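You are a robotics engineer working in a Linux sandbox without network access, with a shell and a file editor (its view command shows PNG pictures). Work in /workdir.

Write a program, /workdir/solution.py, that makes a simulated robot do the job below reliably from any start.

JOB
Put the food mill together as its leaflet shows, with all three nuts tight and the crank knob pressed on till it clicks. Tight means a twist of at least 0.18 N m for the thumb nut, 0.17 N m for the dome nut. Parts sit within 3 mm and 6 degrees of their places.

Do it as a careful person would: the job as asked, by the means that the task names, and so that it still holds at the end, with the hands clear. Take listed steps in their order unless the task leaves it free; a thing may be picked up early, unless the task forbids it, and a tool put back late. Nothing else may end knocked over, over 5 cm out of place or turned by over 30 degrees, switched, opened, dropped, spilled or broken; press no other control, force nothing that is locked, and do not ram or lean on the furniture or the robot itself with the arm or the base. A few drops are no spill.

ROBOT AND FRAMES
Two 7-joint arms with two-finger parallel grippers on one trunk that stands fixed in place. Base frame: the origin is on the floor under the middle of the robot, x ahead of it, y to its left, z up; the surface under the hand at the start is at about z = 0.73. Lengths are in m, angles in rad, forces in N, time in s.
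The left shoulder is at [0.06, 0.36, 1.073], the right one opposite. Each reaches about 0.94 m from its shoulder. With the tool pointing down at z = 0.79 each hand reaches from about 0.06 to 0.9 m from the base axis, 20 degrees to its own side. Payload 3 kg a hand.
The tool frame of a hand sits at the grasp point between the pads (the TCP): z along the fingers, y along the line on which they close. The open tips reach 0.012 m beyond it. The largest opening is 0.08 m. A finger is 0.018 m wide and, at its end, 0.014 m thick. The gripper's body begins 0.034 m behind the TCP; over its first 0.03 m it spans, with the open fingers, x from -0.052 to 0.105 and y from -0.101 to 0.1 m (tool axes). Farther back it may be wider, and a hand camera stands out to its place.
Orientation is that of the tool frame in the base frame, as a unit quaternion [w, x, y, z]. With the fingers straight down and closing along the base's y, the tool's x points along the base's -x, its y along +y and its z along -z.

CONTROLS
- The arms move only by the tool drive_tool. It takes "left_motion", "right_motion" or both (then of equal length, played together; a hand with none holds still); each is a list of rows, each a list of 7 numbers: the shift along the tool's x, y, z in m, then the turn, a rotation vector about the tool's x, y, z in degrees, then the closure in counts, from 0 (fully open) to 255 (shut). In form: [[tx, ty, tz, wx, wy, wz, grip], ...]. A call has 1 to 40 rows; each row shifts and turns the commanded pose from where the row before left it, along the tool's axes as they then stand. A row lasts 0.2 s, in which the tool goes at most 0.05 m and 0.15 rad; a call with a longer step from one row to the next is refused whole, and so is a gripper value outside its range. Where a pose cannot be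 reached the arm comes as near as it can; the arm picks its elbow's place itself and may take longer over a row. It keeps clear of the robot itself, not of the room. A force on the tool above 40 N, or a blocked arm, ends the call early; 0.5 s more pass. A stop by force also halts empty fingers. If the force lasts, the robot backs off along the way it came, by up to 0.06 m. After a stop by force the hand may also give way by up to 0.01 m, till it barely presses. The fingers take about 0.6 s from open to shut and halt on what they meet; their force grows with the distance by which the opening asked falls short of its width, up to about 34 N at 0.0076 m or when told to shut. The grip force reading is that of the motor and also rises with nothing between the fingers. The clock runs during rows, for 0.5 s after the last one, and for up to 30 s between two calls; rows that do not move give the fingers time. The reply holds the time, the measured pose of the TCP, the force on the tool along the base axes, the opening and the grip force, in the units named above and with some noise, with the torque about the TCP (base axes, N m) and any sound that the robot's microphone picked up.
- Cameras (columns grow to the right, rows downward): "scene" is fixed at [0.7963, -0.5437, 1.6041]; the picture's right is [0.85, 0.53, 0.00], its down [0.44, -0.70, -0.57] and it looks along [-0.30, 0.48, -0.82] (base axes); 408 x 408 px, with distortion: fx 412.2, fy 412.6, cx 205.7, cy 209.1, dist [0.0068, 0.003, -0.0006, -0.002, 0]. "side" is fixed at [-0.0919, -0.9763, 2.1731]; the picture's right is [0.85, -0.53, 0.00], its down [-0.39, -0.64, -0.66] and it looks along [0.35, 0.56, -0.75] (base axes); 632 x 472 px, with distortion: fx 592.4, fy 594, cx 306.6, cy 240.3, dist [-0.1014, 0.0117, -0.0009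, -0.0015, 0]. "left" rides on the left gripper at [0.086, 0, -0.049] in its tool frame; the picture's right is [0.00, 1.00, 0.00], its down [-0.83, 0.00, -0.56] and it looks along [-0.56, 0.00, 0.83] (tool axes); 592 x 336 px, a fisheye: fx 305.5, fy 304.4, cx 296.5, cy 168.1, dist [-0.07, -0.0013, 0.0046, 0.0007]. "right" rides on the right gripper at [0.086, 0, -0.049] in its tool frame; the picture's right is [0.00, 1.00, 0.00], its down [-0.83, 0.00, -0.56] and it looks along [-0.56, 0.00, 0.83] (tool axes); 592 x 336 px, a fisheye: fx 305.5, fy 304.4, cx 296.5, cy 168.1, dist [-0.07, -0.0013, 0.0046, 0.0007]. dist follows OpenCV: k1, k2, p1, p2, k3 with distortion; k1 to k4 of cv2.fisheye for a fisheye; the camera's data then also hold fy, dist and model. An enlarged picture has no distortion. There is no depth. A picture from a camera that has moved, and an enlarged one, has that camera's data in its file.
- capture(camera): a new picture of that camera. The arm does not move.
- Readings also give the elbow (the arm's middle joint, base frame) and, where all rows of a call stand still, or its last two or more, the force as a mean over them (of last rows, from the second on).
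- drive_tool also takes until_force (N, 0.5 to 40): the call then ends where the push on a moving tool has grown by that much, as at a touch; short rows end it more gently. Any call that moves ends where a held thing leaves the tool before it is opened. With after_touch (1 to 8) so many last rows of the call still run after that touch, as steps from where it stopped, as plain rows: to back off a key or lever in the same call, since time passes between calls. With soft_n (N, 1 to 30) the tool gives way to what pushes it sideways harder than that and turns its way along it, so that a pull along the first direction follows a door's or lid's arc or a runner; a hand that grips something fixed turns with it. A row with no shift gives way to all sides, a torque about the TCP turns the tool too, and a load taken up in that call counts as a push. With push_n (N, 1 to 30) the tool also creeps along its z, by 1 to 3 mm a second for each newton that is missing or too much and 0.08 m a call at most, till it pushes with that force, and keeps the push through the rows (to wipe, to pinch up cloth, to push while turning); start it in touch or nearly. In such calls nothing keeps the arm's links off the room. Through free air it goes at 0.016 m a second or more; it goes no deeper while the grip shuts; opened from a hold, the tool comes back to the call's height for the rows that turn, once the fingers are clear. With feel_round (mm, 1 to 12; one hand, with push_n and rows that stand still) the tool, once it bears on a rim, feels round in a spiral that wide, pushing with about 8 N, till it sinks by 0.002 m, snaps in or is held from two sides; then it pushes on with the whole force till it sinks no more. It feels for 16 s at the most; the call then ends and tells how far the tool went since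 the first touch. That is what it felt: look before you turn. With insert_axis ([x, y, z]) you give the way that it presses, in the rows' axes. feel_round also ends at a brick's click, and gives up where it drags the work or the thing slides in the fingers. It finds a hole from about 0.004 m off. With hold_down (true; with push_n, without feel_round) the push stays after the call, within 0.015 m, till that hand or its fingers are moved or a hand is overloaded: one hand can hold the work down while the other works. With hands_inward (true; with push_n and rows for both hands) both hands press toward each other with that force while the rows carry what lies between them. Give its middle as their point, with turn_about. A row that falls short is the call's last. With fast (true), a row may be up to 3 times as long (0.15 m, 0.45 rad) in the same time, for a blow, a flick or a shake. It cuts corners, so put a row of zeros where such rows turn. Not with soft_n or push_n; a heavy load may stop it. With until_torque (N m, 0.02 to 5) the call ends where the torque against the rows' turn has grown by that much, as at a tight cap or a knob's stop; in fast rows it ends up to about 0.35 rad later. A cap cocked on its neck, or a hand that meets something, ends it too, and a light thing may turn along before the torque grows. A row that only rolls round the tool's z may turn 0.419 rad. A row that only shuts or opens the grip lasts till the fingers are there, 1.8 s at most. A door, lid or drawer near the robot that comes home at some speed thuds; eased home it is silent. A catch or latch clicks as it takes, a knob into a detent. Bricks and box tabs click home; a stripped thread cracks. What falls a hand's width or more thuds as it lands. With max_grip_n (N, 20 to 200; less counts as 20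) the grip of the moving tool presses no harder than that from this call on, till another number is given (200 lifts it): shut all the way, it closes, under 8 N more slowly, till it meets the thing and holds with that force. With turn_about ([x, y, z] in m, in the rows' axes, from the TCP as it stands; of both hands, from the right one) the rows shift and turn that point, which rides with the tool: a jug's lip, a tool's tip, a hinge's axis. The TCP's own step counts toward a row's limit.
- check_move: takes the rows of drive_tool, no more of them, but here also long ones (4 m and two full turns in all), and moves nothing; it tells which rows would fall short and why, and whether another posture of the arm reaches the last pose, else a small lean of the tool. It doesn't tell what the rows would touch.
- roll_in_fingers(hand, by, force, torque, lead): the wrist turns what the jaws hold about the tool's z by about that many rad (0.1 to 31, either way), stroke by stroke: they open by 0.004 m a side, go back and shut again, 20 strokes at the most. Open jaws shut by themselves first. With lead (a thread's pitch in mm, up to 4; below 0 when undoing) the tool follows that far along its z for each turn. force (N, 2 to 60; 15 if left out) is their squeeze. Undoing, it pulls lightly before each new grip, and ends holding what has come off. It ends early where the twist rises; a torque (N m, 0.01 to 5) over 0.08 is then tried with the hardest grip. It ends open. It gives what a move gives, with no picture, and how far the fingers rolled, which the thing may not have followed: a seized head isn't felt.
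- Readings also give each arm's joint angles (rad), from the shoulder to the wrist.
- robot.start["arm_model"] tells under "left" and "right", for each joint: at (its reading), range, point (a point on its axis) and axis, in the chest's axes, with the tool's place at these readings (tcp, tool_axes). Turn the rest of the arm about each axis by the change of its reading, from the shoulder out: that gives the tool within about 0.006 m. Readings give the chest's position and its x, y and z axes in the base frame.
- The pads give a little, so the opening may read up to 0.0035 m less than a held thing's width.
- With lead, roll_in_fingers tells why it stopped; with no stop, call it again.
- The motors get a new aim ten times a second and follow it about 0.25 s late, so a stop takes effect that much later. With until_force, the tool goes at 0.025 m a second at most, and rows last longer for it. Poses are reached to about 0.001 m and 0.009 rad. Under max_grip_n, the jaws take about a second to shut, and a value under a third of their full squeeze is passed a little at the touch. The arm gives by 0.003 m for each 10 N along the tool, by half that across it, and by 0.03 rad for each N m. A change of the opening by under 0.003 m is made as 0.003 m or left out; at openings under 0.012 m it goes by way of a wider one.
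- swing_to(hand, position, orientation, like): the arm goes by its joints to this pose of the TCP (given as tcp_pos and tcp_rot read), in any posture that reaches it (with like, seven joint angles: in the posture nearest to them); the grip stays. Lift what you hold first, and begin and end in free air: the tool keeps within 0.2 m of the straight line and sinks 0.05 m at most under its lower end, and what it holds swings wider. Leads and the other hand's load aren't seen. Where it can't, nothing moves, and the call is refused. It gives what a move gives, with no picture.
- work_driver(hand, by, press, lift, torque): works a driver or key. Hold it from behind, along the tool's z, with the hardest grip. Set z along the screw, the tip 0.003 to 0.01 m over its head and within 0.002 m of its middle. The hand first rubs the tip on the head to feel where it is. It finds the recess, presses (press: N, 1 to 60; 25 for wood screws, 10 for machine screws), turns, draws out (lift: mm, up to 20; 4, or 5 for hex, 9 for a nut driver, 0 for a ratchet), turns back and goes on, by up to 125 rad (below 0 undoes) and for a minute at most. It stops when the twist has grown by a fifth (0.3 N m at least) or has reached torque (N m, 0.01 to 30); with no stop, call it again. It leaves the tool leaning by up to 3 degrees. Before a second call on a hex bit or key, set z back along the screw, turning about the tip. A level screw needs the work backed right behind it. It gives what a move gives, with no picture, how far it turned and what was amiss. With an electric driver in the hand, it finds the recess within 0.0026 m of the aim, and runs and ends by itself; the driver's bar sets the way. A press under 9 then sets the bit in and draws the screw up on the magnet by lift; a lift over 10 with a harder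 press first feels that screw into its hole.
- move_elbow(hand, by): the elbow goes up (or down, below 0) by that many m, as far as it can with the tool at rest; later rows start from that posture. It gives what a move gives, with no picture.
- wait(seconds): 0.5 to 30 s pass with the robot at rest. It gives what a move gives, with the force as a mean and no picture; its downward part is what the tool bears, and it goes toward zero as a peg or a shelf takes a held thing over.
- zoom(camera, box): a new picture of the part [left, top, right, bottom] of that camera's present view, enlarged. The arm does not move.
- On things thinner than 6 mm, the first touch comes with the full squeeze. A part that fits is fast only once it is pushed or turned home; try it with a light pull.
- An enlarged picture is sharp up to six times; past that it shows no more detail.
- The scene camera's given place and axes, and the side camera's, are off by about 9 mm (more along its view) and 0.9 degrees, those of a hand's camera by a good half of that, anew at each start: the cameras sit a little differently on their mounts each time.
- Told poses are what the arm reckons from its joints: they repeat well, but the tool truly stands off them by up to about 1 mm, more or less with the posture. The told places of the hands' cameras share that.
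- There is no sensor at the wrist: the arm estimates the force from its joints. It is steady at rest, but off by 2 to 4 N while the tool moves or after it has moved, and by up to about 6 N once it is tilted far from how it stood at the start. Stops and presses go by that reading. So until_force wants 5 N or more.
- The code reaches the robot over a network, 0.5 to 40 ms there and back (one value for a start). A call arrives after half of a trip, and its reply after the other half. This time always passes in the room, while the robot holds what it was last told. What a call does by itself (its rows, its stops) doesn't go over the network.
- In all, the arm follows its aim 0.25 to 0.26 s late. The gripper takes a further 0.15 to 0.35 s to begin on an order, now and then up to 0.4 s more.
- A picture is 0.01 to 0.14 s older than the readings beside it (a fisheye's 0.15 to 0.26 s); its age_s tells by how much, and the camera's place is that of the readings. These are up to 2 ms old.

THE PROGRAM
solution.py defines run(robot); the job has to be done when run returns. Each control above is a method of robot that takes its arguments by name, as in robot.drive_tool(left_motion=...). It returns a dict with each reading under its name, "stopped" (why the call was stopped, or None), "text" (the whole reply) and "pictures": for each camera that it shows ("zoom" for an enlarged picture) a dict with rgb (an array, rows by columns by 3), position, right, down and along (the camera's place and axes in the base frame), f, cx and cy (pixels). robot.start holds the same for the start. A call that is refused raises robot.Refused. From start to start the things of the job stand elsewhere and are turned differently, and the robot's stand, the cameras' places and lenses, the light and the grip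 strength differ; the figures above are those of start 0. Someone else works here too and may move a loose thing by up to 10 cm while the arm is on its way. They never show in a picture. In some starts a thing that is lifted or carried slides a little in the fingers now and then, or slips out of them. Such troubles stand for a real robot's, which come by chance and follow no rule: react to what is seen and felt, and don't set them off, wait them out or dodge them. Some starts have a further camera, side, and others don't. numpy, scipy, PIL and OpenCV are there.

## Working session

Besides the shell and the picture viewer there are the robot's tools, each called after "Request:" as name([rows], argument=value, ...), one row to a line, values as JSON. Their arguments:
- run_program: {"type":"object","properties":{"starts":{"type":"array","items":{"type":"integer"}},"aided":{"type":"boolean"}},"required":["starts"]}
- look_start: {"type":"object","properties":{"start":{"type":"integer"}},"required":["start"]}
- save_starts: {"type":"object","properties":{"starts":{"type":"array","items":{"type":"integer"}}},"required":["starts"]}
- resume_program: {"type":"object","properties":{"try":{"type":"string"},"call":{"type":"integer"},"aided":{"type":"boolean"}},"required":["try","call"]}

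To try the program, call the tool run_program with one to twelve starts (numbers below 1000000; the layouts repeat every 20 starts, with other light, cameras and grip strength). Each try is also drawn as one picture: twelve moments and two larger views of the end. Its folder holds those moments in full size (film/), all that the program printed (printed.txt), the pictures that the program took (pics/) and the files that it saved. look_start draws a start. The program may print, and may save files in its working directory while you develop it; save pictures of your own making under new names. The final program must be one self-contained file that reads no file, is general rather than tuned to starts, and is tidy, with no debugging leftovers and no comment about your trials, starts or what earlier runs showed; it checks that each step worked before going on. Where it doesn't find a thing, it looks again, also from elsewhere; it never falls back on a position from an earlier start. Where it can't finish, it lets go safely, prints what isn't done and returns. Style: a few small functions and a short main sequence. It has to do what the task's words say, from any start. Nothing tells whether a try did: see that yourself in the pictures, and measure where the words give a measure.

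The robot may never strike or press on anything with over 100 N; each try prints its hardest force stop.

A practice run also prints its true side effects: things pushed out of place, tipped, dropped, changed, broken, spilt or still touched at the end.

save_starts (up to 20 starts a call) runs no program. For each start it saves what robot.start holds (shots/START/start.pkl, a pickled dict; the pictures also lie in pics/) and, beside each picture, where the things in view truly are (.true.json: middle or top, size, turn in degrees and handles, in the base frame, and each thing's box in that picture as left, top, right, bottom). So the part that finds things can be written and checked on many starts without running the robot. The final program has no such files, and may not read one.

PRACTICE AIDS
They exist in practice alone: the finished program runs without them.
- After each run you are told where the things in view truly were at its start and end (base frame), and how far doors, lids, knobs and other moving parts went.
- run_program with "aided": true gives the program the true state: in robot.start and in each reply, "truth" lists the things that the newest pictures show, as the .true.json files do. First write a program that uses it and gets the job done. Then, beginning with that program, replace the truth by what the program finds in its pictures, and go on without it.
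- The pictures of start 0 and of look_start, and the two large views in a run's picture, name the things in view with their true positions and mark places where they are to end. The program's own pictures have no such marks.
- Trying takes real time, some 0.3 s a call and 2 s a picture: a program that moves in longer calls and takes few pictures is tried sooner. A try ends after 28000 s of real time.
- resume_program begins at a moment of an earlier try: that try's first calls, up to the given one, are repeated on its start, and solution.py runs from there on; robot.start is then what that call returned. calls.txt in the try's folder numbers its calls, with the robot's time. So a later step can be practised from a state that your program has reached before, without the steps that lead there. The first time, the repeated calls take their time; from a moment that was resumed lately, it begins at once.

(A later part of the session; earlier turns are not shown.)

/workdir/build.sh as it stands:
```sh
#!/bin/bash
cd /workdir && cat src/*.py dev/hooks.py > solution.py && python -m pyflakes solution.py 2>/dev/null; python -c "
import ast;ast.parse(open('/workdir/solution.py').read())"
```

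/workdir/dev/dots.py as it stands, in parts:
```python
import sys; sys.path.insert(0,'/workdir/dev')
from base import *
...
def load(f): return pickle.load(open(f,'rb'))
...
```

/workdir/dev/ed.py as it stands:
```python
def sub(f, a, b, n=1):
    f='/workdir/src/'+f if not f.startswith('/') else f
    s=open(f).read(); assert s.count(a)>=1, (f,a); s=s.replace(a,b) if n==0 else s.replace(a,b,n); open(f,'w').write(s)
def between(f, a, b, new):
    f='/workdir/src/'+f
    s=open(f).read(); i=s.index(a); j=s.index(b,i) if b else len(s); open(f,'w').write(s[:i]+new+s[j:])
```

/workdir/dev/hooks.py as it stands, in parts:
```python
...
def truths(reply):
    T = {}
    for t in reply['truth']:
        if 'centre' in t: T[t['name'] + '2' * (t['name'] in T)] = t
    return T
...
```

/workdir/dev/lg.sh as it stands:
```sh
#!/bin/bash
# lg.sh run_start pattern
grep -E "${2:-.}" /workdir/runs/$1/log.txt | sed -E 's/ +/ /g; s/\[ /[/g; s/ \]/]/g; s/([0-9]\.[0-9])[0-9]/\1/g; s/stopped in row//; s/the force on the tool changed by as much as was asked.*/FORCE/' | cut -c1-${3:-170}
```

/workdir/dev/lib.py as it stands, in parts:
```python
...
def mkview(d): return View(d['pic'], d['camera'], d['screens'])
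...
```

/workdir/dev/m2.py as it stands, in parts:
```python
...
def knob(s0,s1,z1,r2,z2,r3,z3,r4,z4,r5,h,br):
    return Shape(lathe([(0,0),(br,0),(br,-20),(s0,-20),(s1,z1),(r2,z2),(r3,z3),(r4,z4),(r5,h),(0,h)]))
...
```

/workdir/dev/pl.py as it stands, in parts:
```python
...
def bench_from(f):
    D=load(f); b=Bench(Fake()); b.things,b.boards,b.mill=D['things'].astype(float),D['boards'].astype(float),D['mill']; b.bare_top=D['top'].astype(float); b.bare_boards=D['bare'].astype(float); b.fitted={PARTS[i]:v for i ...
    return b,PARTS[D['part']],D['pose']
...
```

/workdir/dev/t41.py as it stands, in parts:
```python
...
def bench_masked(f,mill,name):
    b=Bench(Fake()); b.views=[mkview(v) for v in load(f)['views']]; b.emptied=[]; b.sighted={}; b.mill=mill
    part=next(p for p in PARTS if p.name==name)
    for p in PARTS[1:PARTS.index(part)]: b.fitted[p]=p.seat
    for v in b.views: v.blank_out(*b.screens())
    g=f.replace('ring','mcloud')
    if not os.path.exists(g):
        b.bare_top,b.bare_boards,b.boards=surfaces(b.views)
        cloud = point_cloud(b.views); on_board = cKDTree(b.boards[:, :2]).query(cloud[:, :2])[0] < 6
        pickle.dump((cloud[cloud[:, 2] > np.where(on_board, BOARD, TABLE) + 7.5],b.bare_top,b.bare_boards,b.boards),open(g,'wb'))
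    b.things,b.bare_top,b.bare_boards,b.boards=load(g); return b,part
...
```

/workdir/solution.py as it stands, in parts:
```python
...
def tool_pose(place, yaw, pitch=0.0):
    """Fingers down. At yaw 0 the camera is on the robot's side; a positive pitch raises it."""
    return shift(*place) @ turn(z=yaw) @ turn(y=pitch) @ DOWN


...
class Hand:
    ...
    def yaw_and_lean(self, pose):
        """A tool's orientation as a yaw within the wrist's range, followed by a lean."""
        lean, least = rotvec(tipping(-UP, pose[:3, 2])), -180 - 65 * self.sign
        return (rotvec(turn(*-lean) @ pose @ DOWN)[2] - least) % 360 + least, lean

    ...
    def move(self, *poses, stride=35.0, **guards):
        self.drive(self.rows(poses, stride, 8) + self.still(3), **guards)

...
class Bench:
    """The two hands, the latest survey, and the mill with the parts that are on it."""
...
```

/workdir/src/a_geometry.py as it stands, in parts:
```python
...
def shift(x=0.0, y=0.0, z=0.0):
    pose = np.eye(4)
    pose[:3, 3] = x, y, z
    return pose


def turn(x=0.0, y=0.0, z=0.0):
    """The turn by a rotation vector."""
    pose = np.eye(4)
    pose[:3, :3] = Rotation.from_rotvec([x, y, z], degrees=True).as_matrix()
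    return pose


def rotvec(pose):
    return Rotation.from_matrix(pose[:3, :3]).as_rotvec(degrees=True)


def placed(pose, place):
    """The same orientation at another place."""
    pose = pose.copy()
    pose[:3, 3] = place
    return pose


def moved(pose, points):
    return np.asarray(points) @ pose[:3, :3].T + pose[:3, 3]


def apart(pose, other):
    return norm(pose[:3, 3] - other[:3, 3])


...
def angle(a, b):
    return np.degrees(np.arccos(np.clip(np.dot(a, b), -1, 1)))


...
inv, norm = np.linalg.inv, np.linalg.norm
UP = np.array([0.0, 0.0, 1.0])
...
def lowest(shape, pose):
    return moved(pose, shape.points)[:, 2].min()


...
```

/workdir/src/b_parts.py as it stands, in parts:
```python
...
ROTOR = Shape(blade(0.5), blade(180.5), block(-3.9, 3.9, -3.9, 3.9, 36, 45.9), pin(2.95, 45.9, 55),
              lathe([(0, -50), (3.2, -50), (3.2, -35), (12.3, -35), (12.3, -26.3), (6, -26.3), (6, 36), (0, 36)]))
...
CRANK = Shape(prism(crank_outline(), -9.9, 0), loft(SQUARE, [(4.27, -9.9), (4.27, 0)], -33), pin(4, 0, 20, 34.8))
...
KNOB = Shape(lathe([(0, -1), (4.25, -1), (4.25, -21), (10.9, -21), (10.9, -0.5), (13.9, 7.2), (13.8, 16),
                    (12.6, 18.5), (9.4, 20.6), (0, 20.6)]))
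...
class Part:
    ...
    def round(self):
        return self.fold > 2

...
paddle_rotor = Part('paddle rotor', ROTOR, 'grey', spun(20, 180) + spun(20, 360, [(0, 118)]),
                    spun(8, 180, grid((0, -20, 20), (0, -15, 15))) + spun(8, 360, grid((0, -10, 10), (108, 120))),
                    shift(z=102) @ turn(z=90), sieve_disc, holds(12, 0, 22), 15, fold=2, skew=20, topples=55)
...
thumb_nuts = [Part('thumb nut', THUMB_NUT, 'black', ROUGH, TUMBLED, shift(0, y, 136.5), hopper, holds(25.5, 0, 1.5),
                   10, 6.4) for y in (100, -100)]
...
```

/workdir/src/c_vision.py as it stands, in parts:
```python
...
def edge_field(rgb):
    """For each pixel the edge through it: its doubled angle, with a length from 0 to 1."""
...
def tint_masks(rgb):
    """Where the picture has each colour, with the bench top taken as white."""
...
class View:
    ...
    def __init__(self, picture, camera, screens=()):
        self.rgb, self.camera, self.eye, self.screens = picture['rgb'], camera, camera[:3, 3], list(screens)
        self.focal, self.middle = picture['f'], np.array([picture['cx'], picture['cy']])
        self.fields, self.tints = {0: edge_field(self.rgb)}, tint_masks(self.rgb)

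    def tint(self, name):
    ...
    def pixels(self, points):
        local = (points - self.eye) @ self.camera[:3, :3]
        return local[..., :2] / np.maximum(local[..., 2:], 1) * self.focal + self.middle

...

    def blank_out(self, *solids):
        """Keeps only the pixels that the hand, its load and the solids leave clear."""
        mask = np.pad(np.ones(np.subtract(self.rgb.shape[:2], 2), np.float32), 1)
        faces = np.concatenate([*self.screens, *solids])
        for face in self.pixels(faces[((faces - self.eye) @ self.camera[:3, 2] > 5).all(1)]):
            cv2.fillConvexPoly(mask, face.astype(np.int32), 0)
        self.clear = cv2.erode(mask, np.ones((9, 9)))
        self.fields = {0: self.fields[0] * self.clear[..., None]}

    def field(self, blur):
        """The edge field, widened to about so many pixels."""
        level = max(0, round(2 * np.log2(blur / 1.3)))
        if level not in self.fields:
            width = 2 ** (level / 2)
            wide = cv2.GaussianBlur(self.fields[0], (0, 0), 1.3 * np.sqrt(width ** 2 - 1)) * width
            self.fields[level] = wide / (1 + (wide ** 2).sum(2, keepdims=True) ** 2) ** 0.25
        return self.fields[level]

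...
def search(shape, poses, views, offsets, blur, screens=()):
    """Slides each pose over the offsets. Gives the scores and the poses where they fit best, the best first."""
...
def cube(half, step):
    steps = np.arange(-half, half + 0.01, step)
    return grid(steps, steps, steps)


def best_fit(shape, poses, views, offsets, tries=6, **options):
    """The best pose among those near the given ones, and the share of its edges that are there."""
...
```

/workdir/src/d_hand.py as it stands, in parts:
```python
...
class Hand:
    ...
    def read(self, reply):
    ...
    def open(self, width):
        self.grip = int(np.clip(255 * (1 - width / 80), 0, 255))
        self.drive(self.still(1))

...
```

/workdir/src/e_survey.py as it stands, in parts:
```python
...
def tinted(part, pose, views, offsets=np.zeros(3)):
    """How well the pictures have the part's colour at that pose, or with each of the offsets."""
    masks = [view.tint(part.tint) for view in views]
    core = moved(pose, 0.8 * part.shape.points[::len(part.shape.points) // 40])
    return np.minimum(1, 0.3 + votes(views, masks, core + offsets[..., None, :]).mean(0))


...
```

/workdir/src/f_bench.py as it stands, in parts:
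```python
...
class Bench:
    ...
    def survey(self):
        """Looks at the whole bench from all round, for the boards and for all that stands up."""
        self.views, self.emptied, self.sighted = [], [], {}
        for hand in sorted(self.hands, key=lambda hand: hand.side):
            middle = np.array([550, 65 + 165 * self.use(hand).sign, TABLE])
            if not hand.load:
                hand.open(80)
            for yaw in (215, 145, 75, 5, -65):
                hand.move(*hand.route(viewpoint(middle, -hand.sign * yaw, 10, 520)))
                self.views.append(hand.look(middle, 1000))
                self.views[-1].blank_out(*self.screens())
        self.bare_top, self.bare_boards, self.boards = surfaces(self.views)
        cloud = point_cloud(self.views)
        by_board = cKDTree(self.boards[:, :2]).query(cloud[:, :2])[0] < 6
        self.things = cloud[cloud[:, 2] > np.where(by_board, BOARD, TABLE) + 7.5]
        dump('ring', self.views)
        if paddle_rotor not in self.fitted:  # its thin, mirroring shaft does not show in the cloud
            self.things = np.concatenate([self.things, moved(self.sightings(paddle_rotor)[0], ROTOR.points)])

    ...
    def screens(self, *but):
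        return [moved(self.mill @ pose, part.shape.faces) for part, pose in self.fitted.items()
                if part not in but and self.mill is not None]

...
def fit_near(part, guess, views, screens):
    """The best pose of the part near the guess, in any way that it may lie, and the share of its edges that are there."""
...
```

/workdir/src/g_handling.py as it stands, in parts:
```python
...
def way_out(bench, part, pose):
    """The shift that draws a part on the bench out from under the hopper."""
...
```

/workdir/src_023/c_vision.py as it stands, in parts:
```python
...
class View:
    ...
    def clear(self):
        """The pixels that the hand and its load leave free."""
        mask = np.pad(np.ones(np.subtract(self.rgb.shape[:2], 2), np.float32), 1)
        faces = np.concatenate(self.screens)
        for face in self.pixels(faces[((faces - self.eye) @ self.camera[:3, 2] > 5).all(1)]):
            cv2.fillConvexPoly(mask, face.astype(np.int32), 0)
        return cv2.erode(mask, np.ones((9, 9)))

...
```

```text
start 69: the program crashed; ended at 119 s after 46 calls; force stops 0; side effects: none; picture: runs/026_start69/film.png
truly, at the start (base frame, m): mill hopper middle [0.609, -0.174, 0.799], turned -83.0 degrees; sieve disc middle [0.719, 0.201, 0.757], turned 91.0 degrees; paddle rotor middle [0.722, 0.051, 0.797], turned -89.0 degrees; cross bar middle [0.621, 0.124, 0.751], turned -89.0 degrees; bearing bush middle [0.558, 0.012, 0.747], turned 91.0 degrees; crank arm middle [0.579, 0.293, 0.745], turned 7.0 degrees; thumb nut middle [0.508, 0.038, 0.747], turned 30.0 degrees; thumb nut middle [0.453, 0.051, 0.74], turned 21.0 degrees; dome nut middle [0.549, 0.12, 0.748], turned -170.0 degrees; crank knob middle [0.558, 0.068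, 0.753], turned 42.0 degrees; tea towel middle [0.588, -0.479, 0.759], its own corners [[0.738, -0.433, 0.737], [0.6, -0.457, 0.737], [0.468, -0.553, 0.748], [0.559, -0.492, 0.788]], 19% lying open; wooden tray middle [0.61, -0.455, 0.747], turned -90.0 degrees; mixing wheel middle [0.483, 0.346, 0.754], turned 91.0 degrees; shaker beaker middle [0.68, 0.32, 0.796], turned -90.0 degrees; sealing ring middle [0.568, 0.348, 0.75], turned 91.0 degrees; food mill leaflet middle [0.911, -0.141, 0.863], turned -90.0 degrees
truly, at the end (base frame, m): mill hopper middle [0.609, -0.174, 0.799], turned -83.0 degrees; sieve disc middle [0.719, 0.201, 0.757], turned 91.0 degrees; paddle rotor middle [0.722, 0.051, 0.797], turned -89.0 degrees; cross bar middle [0.621, 0.124, 0.751], turned -89.0 degrees; bearing bush middle [0.558, 0.012, 0.747], turned 91.0 degrees; crank arm middle [0.579, 0.293, 0.745], turned 7.0 degrees; thumb nut middle [0.508, 0.038, 0.747], turned 30.0 degrees; thumb nut middle [0.453, 0.051, 0.74], turned 21.0 degrees; dome nut middle [0.549, 0.12, 0.748], turned -170.0 degrees; crank knob middle [0.558, 0.068, 0.753], turned 42.0 degrees; mill parts board middle [0.626, 0.124, 0.744], turned -89.0 degrees; shaker beaker middle [0.68, 0.32, 0.796], turned -90.0 degrees; sealing ring middle [0.568, 0.348, 0.75], turned 91.0 degrees; mixing wheel middle [0.483, 0.346, 0.754], turned 91.0 degrees; drying board middle [0.527, 0.392, 0.739], turned -89.0 degrees; shaker lid middle [0.566, 0.441, 0.766], turned 91.0 degrees
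Traceback (most recent call last):
  File "solution.py", line 1393, in run
    fit(bench, part, fasten)
    ~~~^^^^^^^^^^^^^^^^^^^^^
  File "solution.py", line 1362, in fit
    pose = last_seen[part] = bring(bench, part, last_seen)
                             ~~~~~^^^^^^^^^^^^^^^^^^^^^^^^
  File "solution.py", line 1341, in bring
    pose, views = locate(bench, part, last_seen.get(part))
                  ~~~~~~^^^^^^^^^^^^^^^^^^^^^^^^^^^^^^^^^^
  File "solution.py", line 931, in locate
    pose, share, views = inspect(bench, part, guess)
                         ~~~~~~~^^^^^^^^^^^^^^^^^^^^
  File "solution.py", line 911, in inspect
    pose, share = fit_near(part, guess, views, bench.screens(part) if apart(guess, bench.mill) < 220 else ())
                  ~~~~~~~~^^^^^^^^^^^^^^^^^^^^^^^^^^^^^^^^^^^^^^^^^^^^^^^^^^^^^^^^^^^^^^^^^^^^^^^^^^^^^^^^^^^
  File "solution.py", line 899, in fit_near
    colour = tinted(part, guess, views * 2, offsets)
  File "solution.py", line 744, in tinted
    return np.minimum(1, 0.3 + votes(views, masks, core + offsets[..., None, :]).mean(0))
                               ~~~~~^^^^^^^^^^^^^^^^^^^^^^^^^^^^^^^^^^^^^^^^^^^^
  File "solution.py", line 708, in votes
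    found, shown = sum(sample(np.dstack([mask * view.clear, view.clear]), view.pixels(points))
                   ~~~^^^^^^^^^^^^^^^^^^^^^^^^^^^^^^^^^^^^^^^^^^^^^^^^^^^^^^^^^^^^^^^^^^^^^^^^
  File "solution.py", line 708, in <genexpr>
    found, shown = sum(sample(np.dstack([mask * view.clear, view.clear]), view.pixels(points))
                                                ^^^^^^^^^^
AttributeError: 'View' object has no attribute 'clear'
```

```bash
cd /workdir && cat > /tmp/e4.py <<'EOF'
import sys; sys.path.insert(0,'/workdir/dev')
from ed import *
s=open('/workdir/src/c_vision.py').read()
a=s.index('    def blank_out('); b=s.index('    def field(self, blur)')
s=s[:a]+'''    def beside(self, solids):
        """The pixels that the solids leave clear."""
        mask = np.pad(np.ones(np.subtract(self.rgb.shape[:2], 2), np.float32), 1)
        faces = np.concatenate([np.zeros((0, 3, 3)), *solids])
        for face in self.pixels(faces[((faces - self.eye) @ self.camera[:3, 2] > 5).all(1)]):
            cv2.fillConvexPoly(mask, face.astype(np.int32), 0)
        return cv2.erode(mask, np.ones((9, 9)))

    def blank_out(self, solids):
        """Takes known things out of the picture."""
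        self.clear *= self.beside(solids)
        self.fields = {0: self.fields[0] * self.clear[..., None]}

'''+s[b:]
open('/workdir/src/c_vision.py','w').write(s)
sub('c_vision.py', "        self.fields, self.tints = {0: edge_field(self.rgb)}, tint_masks(self.rgb)\n", "        self.fields, self.tints, self.clear = {0: edge_field(self.rgb)}, tint_masks(self.rgb), self.beside(screens)\n")
sub('f_bench.py', "blank_out(*self.screens())", "blank_out(self.screens())")
EOF
grep -q "def beside" src/c_vision.py || python /tmp/e4.py; sed -i 's/blank_out(\*b.screens())/blank_out(b.screens())/' dev/t41.py; sed -n 30,66p src/c_vision.py
cat > dev/t44.py <<'EOF'
from pl import *
for run,num,part in (('022_start53',3,sieve_disc),('023_start12',91,crank_arm),('023_start12',72,thumb_nuts[0])):
    D=load(f'/workdir/runs/{run}/n{num:03d}.pkl'); views=[mkview(v) for v in D['views']]; pose,guess=[a for a in D['args'] if isinstance(a,np.ndarray)]
    p,s=fit_near(part,guess,views,()); print(part.name,apart(p,pose),s,tinted(part,p,views*2),lowest(part.shape,p))
b,part,pose=bench_from('/workdir/runs/023_start12/plan092.pkl'); print(way_out(b,part,pose), way_out(b,part,placed(pose,b.mill[:3,3]+(25,112,20))), way_out(b,paddle_rotor,shift(*b.mill[:3,3]+(62,112,55))))
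EOF
cd dev && OMP_NUM_THREADS=1 python t44.py; cd .. && ./build.sh; grep -E "parked|mill|sightings" runs/026_start60/log.txt | cut -c1-160
```

```text
class View:
    """An enlarged picture, the pose of its camera, and what hides things in it."""

    def __init__(self, picture, camera, screens=()):
        self.rgb, self.camera, self.eye, self.screens = picture['rgb'], camera, camera[:3, 3], list(screens)
        self.focal, self.middle = picture['f'], np.array([picture['cx'], picture['cy']])
        self.fields, self.tints, self.clear = {0: edge_field(self.rgb)}, tint_masks(self.rgb), self.beside(screens)

    def tint(self, name):
        return self.tints[name].astype(np.float32)

    def pixels(self, points):
        local = (points - self.eye) @ self.camera[:3, :3]
        return local[..., :2] / np.maximum(local[..., 2:], 1) * self.focal + self.middle

    def scale(self, point):
        """Pixels for each mm at that point."""
        return self.focal / max(30, (point - self.eye) @ self.camera[:3, 2])

    def beside(self, solids):
        """The pixels that the solids leave clear."""
        mask = np.pad(np.ones(np.subtract(self.rgb.shape[:2], 2), np.float32), 1)
        faces = np.concatenate([np.zeros((0, 3, 3)), *solids])
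        for face in self.pixels(faces[((faces - self.eye) @ self.camera[:3, 2] > 5).all(1)]):
            cv2.fillConvexPoly(mask, face.astype(np.int32), 0)
        return cv2.erode(mask, np.ones((9, 9)))

    def blank_out(self, solids):
        """Takes known things out of the picture."""
        self.clear *= self.beside(solids)
        self.fields = {0: self.fields[0] * self.clear[..., None]}

    def field(self, blur):
        """The edge field, widened to about so many pixels."""
        level = max(0, round(2 * np.log2(blur / 1.3)))
        if level not in self.fields:
            width = 2 ** (level / 2)
sieve disc 1.6077746776921858e-13 0.813929451817516 1.0 748.148283786229
crank arm 2.842170943040401e-14 0.9505504524862411 1.0 740.3924000257257
thumb nut 7.48198464241806e-13 0.8215308060598676 1.0 739.1447256748166
[-0.  0.  0.] [ 5.45 24.4   0.  ] [14.53 26.25  0.  ]
[6] parked right [-0.483, -0.819, 0.003, 2.709, 0.002, 1.251, -0.482]
[34] parked left [-0.48, -0.82, 0.002, 2.71, 0.0, 1.251, -0.476]
[58] sightings paddle rotor [(0.89, 676, -25, 792), (0.43, 425, -386, 758), (0.43, 427, 197, 755)]
[58] sightings hopper [(0.83, 617, -252, 729), (0.32, 193, -289, 715), (0.27, 198, 396, 714)]
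[96] mill [ 617.05 -252.78  729.88]/[-0.  -0.  -0.9] 0.84 #2
[96] sightings sieve disc [(0.96, 675, 126, 752), (0.51, 678, -27, 754), (0.37, 813, -174, 774)]
[109] parked right [-0.476, -0.819, 0.0, 2.71, -0.003, 1.25, -0.473]
```

Request:
run_program(starts=[70,71])

```text
start 70: the program ran to its end; ended at 2084 s after 614 calls; force stops 0; side effects: none; picture: runs/027_start70/film.png
truly, at the start (base frame, m): mill hopper middle [0.477, -0.231, 0.799], turned -90.0 degrees; sieve disc middle [0.575, 0.125, 0.757], turned 90.0 degrees; paddle rotor middle [0.561, 0.002, 0.791], turned -170.0 degrees; cross bar middle [0.475, 0.05, 0.751], turned -90.0 degrees; bearing bush middle [0.421, -0.087, 0.747], turned 101.0 degrees; crank arm middle [0.389, 0.071, 0.758], turned 133.0 degrees; thumb nut middle [0.294, 0.172, 0.737], turned -133.0 degrees; thumb nut middle [0.433, 0.203, 0.742], turned 1.0 degrees; dome nut middle [0.28, 0.086, 0.738], turned 26.0 degrees; crank knob middle [0.427, -0.017, 0.753], turned -55.0 degrees; shaker beaker middle [0.53, 0.27, 0.796], turned -90.0 degrees; gravy shaker leaflet middle [0.844, 0.27, 0.863], turned -90.0 degrees; food mill leaflet middle [0.777, -0.272, 0.863], turned -95.0 degrees; sealing ring middle [0.427, 0.275, 0.75], turned 90.0 degrees; tea towel middle [0.438, -0.529, 0.759], its own corners [[0.587, -0.484, 0.737], [0.45, -0.507, 0.737], [0.318, -0.603, 0.748], [0.409, -0.542, 0.788]], 19% lying open; wooden tray middle [0.46, -0.505, 0.747], turned -90.0 degrees
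truly, at the end (base frame, m): mill hopper middle [0.478, -0.23, 0.799], turned -89.0 degrees; sieve disc middle [0.513, -0.23, 0.787], turned 68.0 degrees; paddle rotor middle [0.515, -0.23, 0.835], turned 87.0 degrees; cross bar middle [0.515, -0.23, 0.856], turned -88.0 degrees; bearing bush middle [0.516, -0.23, 0.861], turned 91.0 degrees; crank arm middle [0.552, -0.228, 0.882], turned 3.0 degrees; thumb nut middle [0.511, -0.129, 0.866], turned 81.0 degrees; thumb nut middle [0.517, -0.329, 0.866], turned -91.0 degrees; dome nut middle [0.518, -0.229, 0.887], turned -98.0 degrees; crank knob middle [0.587, -0.226, 0.895], turned 30.0 degrees; tea towel middle [0.438, -0.529, 0.759], its own corners [[0.587, -0.484, 0.737], [0.45, -0.507, 0.737], [0.318, -0.603, 0.748], [0.409, -0.542, 0.788]], 19% lying open; goat cheese round middle [0.317, 0.573, 0.748], turned 90.0 degrees; shaker lid middle [0.427, 0.368, 0.766], turned 90.0 degrees; spout cap middle [0.342, 0.36, 0.748], turned 90.0 degrees; lamb patty middle [0.417, 0.607, 0.747], turned 90.0 degrees; goat cheese round middle [0.317, 0.639, 0.748], turned 90.0 degrees
The food mill is assembled.

start 71: the program ran to its end; ended at 2464 s after 763 calls; force stops 0; side effects: none; picture: runs/027_start71/film.png
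truly, at the start (base frame, m): mill hopper middle [0.467, -0.148, 0.799], turned -92.0 degrees; sieve disc middle [0.525, 0.225, 0.757], turned 90.0 degrees; paddle rotor middle [0.525, 0.075, 0.797], turned -90.0 degrees; cross bar middle [0.425, 0.15, 0.751], turned -90.0 degrees; bearing bush middle [0.364, -0.004, 0.741], turned 121.0 degrees; crank arm middle [0.336, 0.153, 0.755], turned -6.0 degrees; thumb nut middle [0.284, 0.31, 0.742], turned 7.0 degrees; thumb nut middle [0.295, 0.208, 0.747], turned -79.0 degrees; dome nut middle [0.252, 0.135, 0.743], turned -93.0 degrees; crank knob middle [0.36, 0.105, 0.761], turned 90.0 degrees; shaker beaker middle [0.48, 0.37, 0.796], turned -90.0 degrees; food mill leaflet middle [0.777, -0.077, 0.863], turned -88.0 degrees; mill parts board middle [0.43, 0.15, 0.744], turned -90.0 degrees; sealing ring middle [0.377, 0.375, 0.75], turned 90.0 degrees; shaker lid middle [0.377, 0.468, 0.766], turned 90.0 degrees; mixing wheel middle [0.292, 0.375, 0.754], turned 90.0 degrees
truly, at the end (base frame, m): mill hopper middle [0.467, -0.149, 0.799], turned -93.0 degrees; sieve disc middle [0.501, -0.151, 0.787], turned 75.0 degrees; paddle rotor middle [0.502, -0.151, 0.835], turned -97.0 degrees; cross bar middle [0.502, -0.15, 0.856], turned -93.0 degrees; bearing bush middle [0.503, -0.151, 0.861], turned -37.0 degrees; crank arm middle [0.538, -0.151, 0.882], turned -1.0 degrees; thumb nut middle [0.498, -0.251, 0.866], turned 85.0 degrees; thumb nut middle [0.507, -0.051, 0.866], turned -82.0 degrees; dome nut middle [0.505, -0.151, 0.887], turned -136.0 degrees; crank knob middle [0.573, -0.152, 0.897], turned 57.0 degrees; shaker lid middle [0.377, 0.468, 0.766], turned 90.0 degrees; tea towel middle [0.388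, -0.429, 0.759], its own corners [[0.538, -0.384, 0.737], [0.4, -0.407, 0.737], [0.268, -0.503, 0.748], [0.359, -0.442, 0.788]], 19% lying open; spout cap middle [0.292, 0.46, 0.748], turned 90.0 degrees; shaker beaker middle [0.48, 0.37, 0.796], turned -90.0 degrees; drying board middle [0.337, 0.42, 0.739], turned -90.0 degrees; sealing ring middle [0.377, 0.375, 0.75], turned 90.0 degrees
Trouble: the cross bar has slipped out of the fingers.
Trouble: the cross bar has slipped out of the fingers.
Trouble: the cross bar has slipped out of the fingers.
Trouble: the thumb nut has slipped out of the fingers.
The food mill is assembled.
```

```bash
cd /workdir && dev/lg.sh 027_start71 "." 175 | sed -n '/sightings cross bar/,/measure cross bar/p' | grep -v -E "parked|planned|dump|board" | head -60; head -c 600 shots/0/pics/000_scene.true.json
```

```text
[261] sightings cross bar [(0.9, 425, 149, 753), (0.4, 425, 120, 754), (0.4, 425, 254, 753)]
[278] inspect cross bar [425.5 150.0 752.7]/[-1.2 -0.7 89.9] 0.9 tilt 1.2 [425.2 149.2 753.1]/[0.6 0.5 90.2] #19
[278] plan fit right 2.6 1.4 0 28 (89.9 [-0.3 -1.2 0.]) 0
[288] pregrasp cross bar [425.5 150.0 752.9]/[-1.1 -0.7 90.] 1.0 [0.0 0.0 0.2] [0. -0.5 1.2] #21
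[294] at grasp [-0.2 0.8 1.]/[0.2 0.2 0.2]
[296] stopped right [425.5 180.2 788.1]/[-126.6 127.3 -1.8]  8 (right hand): the held thing left the tool; the commanded pose is now the
[296] TROUBLE the cross bar has slipped out of the fingers
[310] mill [503.2 -150.1 729.7]/[-0. -0. -2.2] 0.8 #22
[319] inspect cross bar [425.3 151.2 752.8]/[0.1 0.1 89.4] 0.9 tilt 0.1 [425.5 150.0 752.7]/[-1.2 -0.7 89.9] #23
[319] plan fit right 2.1 0.7 0 28 (89.3 [-0.0 0.1 0.]) 0
[328] pregrasp cross bar [425.2 151.2 752.9]/[0.1 0.2 89.4] 0.9 [-0.1 -0.0 0.0] [-0.1 -0.1 0.1] #25
[334] at grasp [-0.5 0.0 0.8]/[0.4 -0.3 -0.2]
[338] in hand cross bar [425.4 150.7 782.6]/[-0.4 0. 89.5] 0.9 [0.0 0.0 -0.1]/[0.4 0.1 -0.1] 27.5 #26
[339] stopped right [425.6 121.5 883.8]/[-126.7 127.7 0.]  3 (right hand): the held thing left the tool; the commanded pose is now the
[339] TROUBLE the cross bar has slipped out of the fingers
[352] mill [503.2 -150.0 729.8]/[-0. 0. -2.2] 0.8 #27
[362] inspect cross bar [425.8 151.1 752.9]/[0.5 0.4 89.2] 0.9 tilt 0.6 [425.3 151.2 752.8]/[0.1 0.1 89.4] #28
[362] plan fit right 2.2 0.9 0 28 (89.2 [0.0 0.5 0.]) 0
[370] pregrasp cross bar [425.8 151.1 752.9]/[0.4 0.4 89.2] 0.9 [0.0 0.0 0.0] [-0.1 -0.3 1.0] #30
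[376] at grasp [0.1 0.1 0.0]/[0.2 -0.1 -0.4]
[380] in hand cross bar [425.2 150.6 783.0]/[-0.2 0.1 89.3] 0.9 [0.5 0.3 -0.2]/[1.1 0.2 -0.1] 27.4 #31
[382] stopped right [425.8 181.5 908.7]/[126.4 -127.3 -0.7]  4 (right hand): the held thing left the tool; the commanded pose is now the
[382] TROUBLE the cross bar has slipped out of the fingers
[395] mill [503.4 -150.3 729.7]/[-0. -0. -2.2] 0.8 #32
[404] inspect cross bar [426.5 150.7 753.2]/[-1.2 -0.6 89.4] 0.9 tilt 1.2 [425.8 151.1 752.9]/[0.5 0.4 89.2] #33
[404] plan fit right 2.6 1.3 0 28 (89.4 [-0.3 -1.1 0.]) 0
[414] pregrasp cross bar [426.6 150.7 753.3]/[-1. -0.6 89.4] 0.9 [0.0 -0.0 0.1] [0.0 -0.4 0.8] #35
[420] at grasp [-0.3 -0.4 -0.4]/[0.1 0.1 0.3]
[424] in hand cross bar [427.2 150.1 782.8]/[-0.4 -0.1 89.2] 0.9 [0.2 -0.5 0.0]/[-0.7 -0.1 0.2] 27.4 #36
[430] in hand cross bar [503.8 -150.1 912.7]/[0.2 -0. 87.9] 0.9 [0.1 -0.1 0.1]/[-0.2 0. 0.3] 27.4 #37
[430] hover [503.2 -149.8 729.2]/[-0. -0. -1.4] 0.9 [-0.2 0.4 -0.4]/[0. -0. 0.7] #38
[437] stopped right [505. -119.3 865.4]/[-124.5 129.2 -1.4]  22 (right hand): FORCE
[437] down 0 [0.3 -0.6 -0.6]/[-0.1 0. -0.1]
[449] mill [503.5 -150.3 729.8]/[-0. -0. -2.2] 0.7 #39
[449] measure cross bar [504.0 -150.2 858.1]/[-1.1 -1. 88.] 0.9 [0.1 -0.5 -0.6] [0.1 -0.5 -0.6]/[-1.3 0. 0.2] #40
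{"time_s": 0.0, "things": [{"name": "mill hopper", "centre": [0.581, -0.252, 0.799], "size": [0.226, 0.289, 0.139], "yaw": -91.0, "tilt": 0, "foot_top_z": [0.73, 0.869], "box": [140, 232, 261, 328]}, {"name": "sieve disc", "centre": [0.675, 0.125, 0.757], "size": [0.12, 0.12, 0.019], "yaw": 90.0, "tilt": 0, "foot_top_z": [0.748, 0.767], "box": [286, 170, 334, 208]}, {"name": "paddle rotor", "centre": [0.675, -0.025, 0.797], "size": [0.112, 0.112, 0.105], "yaw": -90.0, "tilt": 0, "foot_top_z": [0.744, 0.849], "box": [262, 207, 310, 252]}, {"name": "cross bar", "centre": [0.575, 0.05, 0.751], "s
```

```bash
cd /workdir && cat > dev/t45.py <<'EOF'
from pl import *
for f in sorted(glob.glob('/workdir/runs/02[1-9]_start*/log.txt')):
    L=open(f).read().split('\n'); ks=[i for i,l in enumerate(L) if 'measure crank knob' in l]
    if not ks or '023' in f: continue
    G=lambda l: load(f.replace('log.txt','n%03d.pkl'%int(re.search(r'#(\d+)',l)[1])))
    P=lambda D:[a for a in D['args'] if isinstance(a,np.ndarray)][0]
    D=G(L[ks[-1]]); views=[mkview(v) for v in D['views']]; knob=P(D); mill=P(G(L[ks[-1]-1]))
    crank=P(G([l for l in L[:ks[-1]] if 'measure crank arm' in l][-1]))
    scr=[moved(mill@p.seat,p.shape.faces) for p in (hopper,cross_bar,bearing_bush,dome_nut)]+[moved(knob,KNOB.faces)]
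    crank,sc=best_fit(CRANK,[crank@shift(-33)@turn(z=a)@shift(33) for a in range(-9,10,3)],views,cube(3,1.5),3,screens=scr)
    yaw=rotvec(inv(mill)@crank)[2]
    rotor,sr=best_fit(ROTOR,[mill@turn(z=yaw+a)@paddle_rotor.seat for a in np.r_[-12:13:3,78:103:3]],views,cube(3,1.5),4,screens=scr+[moved(crank,CRANK.faces)])
    rel=inv(rotor)@crank; d=(np.degrees(np.arctan2(rel[1,0],rel[0,0]))+45)%90-45
    print(f[14:-8],'crank-rotor %.1f'%d,'tilt rel %.1f'%angle(UP,rel[:3,2]),'rotor tilt %.1f'%angle(UP,rotor[:3,2]),'shares %.2f %.2f'%(sc,sr),'knob in crank',(inv(crank)@knob)[:3,3].round(1),'knob z %.1f'%(knob[2,3]-mill[2,3]),flush=True)
EOF
cd dev && OMP_NUM_THREADS=1 timeout 550 python t45.py
```

```text
021_start21 crank-rotor 6.5 tilt rel 0.7 rotor tilt 2.4 shares 0.86 0.89 knob in crank [35.1  0.8 20.5] knob z 166.4
021_start24 crank-rotor 6.2 tilt rel 0.6 rotor tilt 2.0 shares 0.83 0.86 knob in crank [36.2  1.5 19.1] knob z 166.3
022_start40 crank-rotor 6.2 tilt rel 0.4 rotor tilt 2.9 shares 0.84 0.88 knob in crank [35.2  0.7 20.5] knob z 165.9
022_start44 crank-rotor 6.5 tilt rel 1.2 rotor tilt 3.6 shares 0.90 0.90 knob in crank [36.3  0.7 20.6] knob z 165.1
022_start53 crank-rotor 6.7 tilt rel 0.6 rotor tilt 2.3 shares 0.84 0.88 knob in crank [35.4 -0.5 20.8] knob z 166.3
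022_start55 crank-rotor 5.8 tilt rel 1.0 rotor tilt 2.8 shares 0.83 0.88 knob in crank [35.6  1.2 19.9] knob z 165.4
027_start70 crank-rotor 6.3 tilt rel 0.4 rotor tilt 3.3 shares 0.87 0.88 knob in crank [35.   0.5 21. ] knob z 164.9
027_start71 crank-rotor 6.3 tilt rel 1.1 rotor tilt 2.3 shares 0.89 0.88 knob in crank [35.2  0.5 20.5] knob z 166.6
```

```bash
cd /workdir; ls dev; dev/lg.sh 027_start70 "." 150 | sed -n '/measure crank arm/,$p' | grep -v -E "planned|dump|board" | awk '!/rolled/ || ++n%4==0' | head -70
```

```text
P0.npy
ba.pkl
ba.py
ba2.py
ba3.py
ba4.py
ba5.py
ba_tcp.pkl
base.py
common.py
det.py
det2.py
dims.py
dots.py
e1.py
e10.py
e11.py
e12.py
e2.py
e3.py
e4.py
e5.py
e6.py
e7.py
e8.py
e9.py
ed.py
fing.pkl
fing.py
fing2.py
grid.py
hooks.py
lg.sh
lib.py
m1.py
m2.py
m3.py
m4.py
m5.py
mode_drop.py
mode_odd.py
mode_probe.py
mont.py
old_f_work.py
pl.py
s1.py
s2.py
sh.py
state2.pkl
state2.py
sv.py
t1.py
t10.py
t11.py
t12.py
t13.py
t14.py
t15.py
t16.py
t17.py
t18.py
t19.py
t2.py
t20.py
t3.py
t30.py
t31.py
t32.py
t33.py
t34.py
t35.py
t4.py
t40.py
t41.py
t42.py
t43.py
t44.py
t45.py
t5.py
t6.py
t7.py
t8.py
t9.py
[1150] measure crank arm [547.9 -231.9 874.8]/[0.4 7.6 0.5] 0.8 [2.5 -0.7 1.7] [2.2 -0.3 -2.6]/[0.4 7.5 0.6] #64
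[1162] mill [512.1 -231.5 730.0]/[-0. 0. -0.1] 0.8 #65
[1162] measure paddle rotor [513.4 -231.4 831.2]/[0.9 0.8 89.5] 0.7 [0.1 -0.8 -0.8] [0.1 -0.8 -0.8]/[1.1 -0.1 -0.4] #66
[1162] sightings dome nut [(0.8, 281, 85, 745), (0.1, 615, -431, 741)]
[1180] inspect dome nut [280.4 85.6 737.9]/[65.4 166.1 -0.9] 0.8 tilt 178.4 [280.9 84.9 745.1]/[-1.8 2.1 -24.2] #67
[1180] plan lay right 200.1 8.4 156 24.5 (151.9 [10.2 20.0 0.]) 0
[1197] pregrasp dome nut [280.3 85.6 737.9]/[106.1 144.7 -1.1] 0.9 [-0.1 0.0 0.0] [1.0 -0.2 0.5] #69
[1203] at grasp [0.3 -0.3 -0.9]/[0.1 0.2 -0.]
[1207] in hand dome nut [279.6 85.8 767.5]/[65.7 167. 0.] 1.0 [-0. -0.3 -0.]/[0.2 -0.9 -0.1] 24.1 #70
[1222] stopped right [387.9 23.9 759.1]/[33.5 -126.4 15.6]  16 (right hand): FORCE
[1222] laid [380.7 19.7 752.6]/[125.9 16.4 -86.8] [0.1 -0.6 0.4] (30.0 [-25. 43.3 0.])
[1236] inspect dome nut [385.0 22.3 750.8]/[110.2 29. -111.1] 0.9 tilt 89.5 [380.7 19.7 752.6]/[125.9 16.4 -86.8] #71
[1236] plan lay right 54.1 5.7 60 24.5 (29.5 [14.5 -25.7 0.]) 0
[1256] pregrasp dome nut [384.9 22.5 751.5]/[106.8 8.9 -97.5] 0.8 [-0.1 0.2 0.7] [-1.9 -1.0 0.8] #73
[1261] at grasp [0.3 0.1 0.4]/[0.4 -0.2 -0.1]
[1265] in hand dome nut [383.1 21.8 781.5]/[102.2 32.5 -111.3] 0.8 [2.1 0.0 -0.6]/[-2.8 4.3 -4.8] 24.1 #74
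[1278] stopped right [386.2 24.3 754.8]/[34.1 -126.4 15.9]  15 (right hand): FORCE
[1278] laid [380.4 21.0 754.6]/[5.1 9.3 -149.4] [0.4 0.9 1.2] (30.0 [-25. 43.3 0.])
[1293] inspect dome nut [381.8 22.2 747.7]/[3. 1.1 -141.] 0.8 tilt 2.4 [380.4 21.0 754.6]/[5.1 9.3 -149.4] #75
[1293] plan fit right 7.0 6.9 0 24.5 (38.9 [1.5 -1.9 0.]) 0
[1313] pregrasp dome nut [381.9 22.1 747.6]/[-0.7 -1.9 172.1] 0.9 [0.0 -0.0 -0.0] [-0.9 -0.9 1.4] #77
[1319] at grasp [-0.0 0.9 0.0]/[0.1 -0.3 0.1]
[1323] in hand dome nut [381.2 21.8 777.8]/[0.6 0.7 -141.] 0.9 [0.2 0.8 -0.4]/[-0.3 1.8 -0.] 23.6 #78
[1328] in hand dome nut [515.1 -232.0 913.2]/[-1.2 0.1 -150.5] 0.9 [0.0 0.0 -0.0]/[0.4 -0.2 -0.] 23.6 #79
[1328] hover [512.4 -231.5 729.5]/[-0. 0. -0.1] 0.8 [0.2 0.0 -0.5]/[0. 0. 0.] #80
[1332] stopped right [516.1 -231.3 900.3]/[-45.4 173.7 1.3]  6 (right hand): FORCE
[1332] down 0 [-0.8 0.4 6.8]/[-0.1 -0.4 -0.1]
[1336] stopped right [516.4 -231.1 900.1]/[-45.4 173.4 1.1]  5 (right hand): FORCE
[1336] down 1 [-1.2 0.4 6.6]/[0.1 -0.1 -0.1]
[1340] stopped right [515.1 -230.6 900.3]/[-45.3 173.2 1.1]  5 (right hand): FORCE
[1340] down 2 [-0.3 -0.6 6.8]/[0.2 0.1 -0.1]
[1345] stopped right [515.3 -231.7 900.2]/[-45.3 173.1 1.6]  5 (right hand): FORCE
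[1345] down 3 [0. 0.3 6.7]/[-0.1 0.3 -0.1]
[1349] stopped right [515.9 -230.7 900.1]/[-45.4 173.4 1.3]  5 (right hand): FORCE
[1349] down 4 [-0.9 -0.1 6.6]/[0. -0. -0.1]
[1368] stop -52.6 -52.6 [0.3 0.3 0.0]/[-0. 0. 0.1]
[1410] rolled 3.9 [-1.1 0.4 -0.4] None
[1457] rolled 7.9 [0.1 -0.4 -0.4] None
[1497] rolled 11.9 [-0.8 -0.5 0.1] None
[1544] rolled 15.9 [-0.8 -1.1 0.1] None
[1590] rolled 19.9 [-0.3 -0.3 0.1] None
[1629] rolled 23.8 [-0.5 -0.2 0.3] None
[1676] rolled 27.8 [-0.3 -0.3 0.4] None
[1724] rolled 31.8 [-0.3 -0.7 0.7] None
[1762] rolled 35.8 [0.1 0.4 -0.5] None
[1808] rolled 39.8 [-0.2 0.1 -0.4] None
[1857] rolled 43.7 [-1.8 -1.1 -0.2] None
[1893] last 0.9 None
[1908] parked left [-0.42, -0.82, 0.02, 2.7, 0.05, 1.2, -0.43]
[1930] parked right [-0.46, -0.89, -0.04, 2.79, -0.05, 1.21, -0.45]
[1934] mill [514.6 -229.7 730.]/[0. 0. 1.6] 0.8 #81
[1934] measure dome nut [517.3 -229.6 886.4]/[0.4 0.1 1.1] 0.7 [0.2 0.0 0.7] [0.2 0.0 0.7]/[0.4 -1.1 0.] #82
[1944] mill [514.6 -229.6 729.9]/[-0. 0. 1.5] 0.8 #83
[1944] measure crank arm [550.1 -228.5 876.8]/[-0. 1.8 1.9] 0.8 [0.3 -0.1 0.7] [0.3 0.3 0.3]/[-0.1 0.6 0.7] #84
[1944] sightings crank knob [(0.9, 427, -16, 752), (0.3, 203, 437, 758), (0.3, 222, 379, 751), (0.3, 696, -229, 763)]
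[1968] inspect crank knob [426.6 -16.6 752.4]/[119.2 3.2 -131.8] 0.9 tilt 84.2 [427.1 -16.4 751.8]/[-111.7 -20.2 125.6] #85
[1968] plan lay right 54.6 6.3 54 28 (3.0 [1.6 -30.1 0.]) 0
[1985] pregrasp crank knob [426.6 -16.5 752.4]/[120.5 5.9 -133.2] 0.9 [0.0 0.0 -0.] [0.1 0.0 -0.0] #87
[1991] at grasp [0.0 0.1 0.0]/[0.3 -0. -0.]
[1995] in hand crank knob [427.0 -16.3 780.6]/[116.6 1.9 -135.] 1.0 [-0.7 0.2 0.7]/[0.6 2.6 0.8] 26.5 #88
[2009] stopped right [363.4 -14.4 778.1]/[66.7 -115.4 31.2]  16 (right hand): FORCE
[2009] laid [360.6 -19.4 760.9]/[1.8 -0.1 -120.3] [0.6 0.6 -0.3] (60.0 [-43.3 25. 0.])
[2022] inspect crank knob [362.1 -16.4 760.4]/[-0. 0. 82.7] 0.9 tilt 0.0 [360.6 -19.4 760.9]/[1.8 -0.1 -120.3] #89
[2022] plan fit right 0.3 0.1 0 28 (52.6 [-0.0 0. 0.]) 0
[2038] pregrasp crank knob [362.1 -16.4 760.4]/[-0. 0. 78.7] 0.9 [-0.0 0. 0.0] [-0.1 -0.1 0.2] #91
[2044] at grasp [0.0 0.2 0.5]/[0.4 -0.2 0.1]
[2048] in hand crank knob [361.9 -16.8 790.5]/[-0.1 -0.5 82.7] 1.0 [0.5 0.1 -0.2]/[0.1 -0.5 0.] 26.5 #92
[2053] in hand crank knob [587.2 -226.6 936.4]/[0.8 1.7 61.9] 0.9 [0.0 -0.1 0.1]/[-0.1 -0.2 0.] 26.5 #93
[2053] hover [514.8 -229.6 728.9]/[-0. 0. 1.6] 0.9 [0.2 -0. -0.9]/[-0. 0. 0.] #94
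[2060] down 0 [0.6 -0.5 -0.6]/[0.1 0. 0.2]
```

```bash
cd /workdir && awk '$2>1345 && $2<1385 || $2>1800 && $2<1925' runs/027_start70/calls.txt | tr '\n' ';'; echo; grep -E "rolled|last" runs/027_start70/log.txt | tail -8;  grep -E "rolled|last" runs/027_start71/log.txt | tail -5; grep -h "last" runs/02[127]*/log.txt | cut -c1-70 | sed -E 's/^\[[0-9]+\] //' | sort | uniq -c | sort -rn | head
```

```text
428 1345.9 s drive_tool;429 1347.3 s drive_tool;430 1348.7 s drive_tool;431 1349.8 s drive_tool;432 1354.1 s drive_tool;433 1355.7 s drive_tool;434 1361.9 s drive_tool;435 1367.7 s drive_tool;436 1382.5 s roll_in_fingers;437 1384.2 s drive_tool;513 1801.1 s drive_tool;514 1808.0 s roll_in_fingers;515 1810.8 s drive_tool;516 1817.7 s roll_in_fingers;517 1820.4 s drive_tool;518 1827.4 s roll_in_fingers;519 1830.1 s drive_tool;520 1846.3 s roll_in_fingers;521 1848.4 s drive_tool;522 1857.0 s roll_in_fingers;523 1859.8 s drive_tool;524 1874.7 s roll_in_fingers;525 1876.0 s drive_tool;526 1892.9 s roll_in_fingers;527 1896.0 s drive_tool;528 1902.8 s drive_tool;529 1908.5 s swing_to;530 1909.8 s drive_tool;531 1911.0 s drive_tool;532 1915.9 s drive_tool;533 1917.0 s drive_tool;534 1919.1 s drive_tool;535 1919.3 s check_move;536 1921.8 s drive_tool;537 1921.9 s zoom;538 1921.9 s zoom;
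[1799] rolled 38.80 [0.73 0.63 0.49] None
[1808] rolled 39.80 [-0.27  0.13 -0.41] None
[1818] rolled 40.79 [-0.87 -0.17  0.29] None
[1827] rolled 41.79 [-0.27  0.13  0.09] None
[1846] rolled 42.78 [-0.77  0.43 -0.21] None
[1857] rolled 43.78 [-1.87 -1.17 -0.21] None
[1875] rolled 44.36 [ 0.53 -0.97  0.29] the twist at the wrist rose to the torque asked for
[1893] last 0.91 None
[2264] rolled 42.78 [-0.15  0.5  -0.46] None
[2282] rolled 43.78 [-0.55 -0.8   0.44] None
[2301] rolled 44.77 [-2.95  0.7  -0.36] None
[2316] rolled 44.97 [0.45 0.5  0.04] the twist at the wrist rose to the torque asked for
[2326] last 0.91 None
     28 last 0.91 None
      3 last 0.16 the twist at the wrist rose to the torque asked for
      2 last 0.17 the twist at the wrist rose to the torque asked for
      1 last 0.70 the twist at the wrist rose to the torque asked for
      1 last 0.31 the twist at the wrist rose to the torque asked for
      1 last 0.04 the twist at the wrist rose to the torque asked for
```

```bash
cd /workdir && cat > dev/x0.py <<'EOF'
def setup(robot):
    b = Bench(robot); R, L = b.right, b.left
    for h in b.hands: h.grip = 255 if h.opening < 2 else int(255 * (1 - h.opening / 80))
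    return b, R, L
def state(robot, R, L, what):
    r = robot.capture(camera='scene'); T = truths(r); y = lambda n: T[n]['yaw'] if n in T else np.nan
    c = lambda n: (np.round(np.array(T[n]['centre']) * 1000).astype(int).tolist(), T[n]['tilt']) if n in T else None
    print(what, 'crank-rotor', (y('crank arm') - y('paddle rotor') + 45) % 90 - 45, 'nut-rotor', (y('dome nut') - y('paddle rotor')) % 360, 'crank', y('crank arm'), c('crank arm'), 'nut', c('dome nut'), 'Tz', R.reply['right_ft_torque'][2], 'FL', R.reply['left_force'], 'yaw %.1f' % R.yaw_and_lean(R.pose)[0], (R.stopped or '')[:40])
EOF
cat > dev/x1.py <<'EOF'
def run(robot):
    b, R, L = setup(robot); state(robot, R, L, 'start')
    stop = L.pose.copy(); L.move(stop @ shift(z=-60), stride=12)
    place = R.pose[:3, 3].copy(); yaw = R.yaw_and_lean(R.pose)[0]
    R.open(0); state(robot, R, L, 'gripped')
    for k in range(5):
        yaw -= 10.3; R.move(tool_pose(place, yaw)); state(robot, R, L, 'cw')
    L.move(stop, stride=5, until_force=9)
    for k in range(20):
        yaw += 8 if k < 1 else 3.3; R.move(tool_pose(place, yaw)); state(robot, R, L, 'ccw')
EOF
cat src/*.py dev/hooks.py dev/x0.py dev/x1.py > solution.py
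```

```text
(no output)
```

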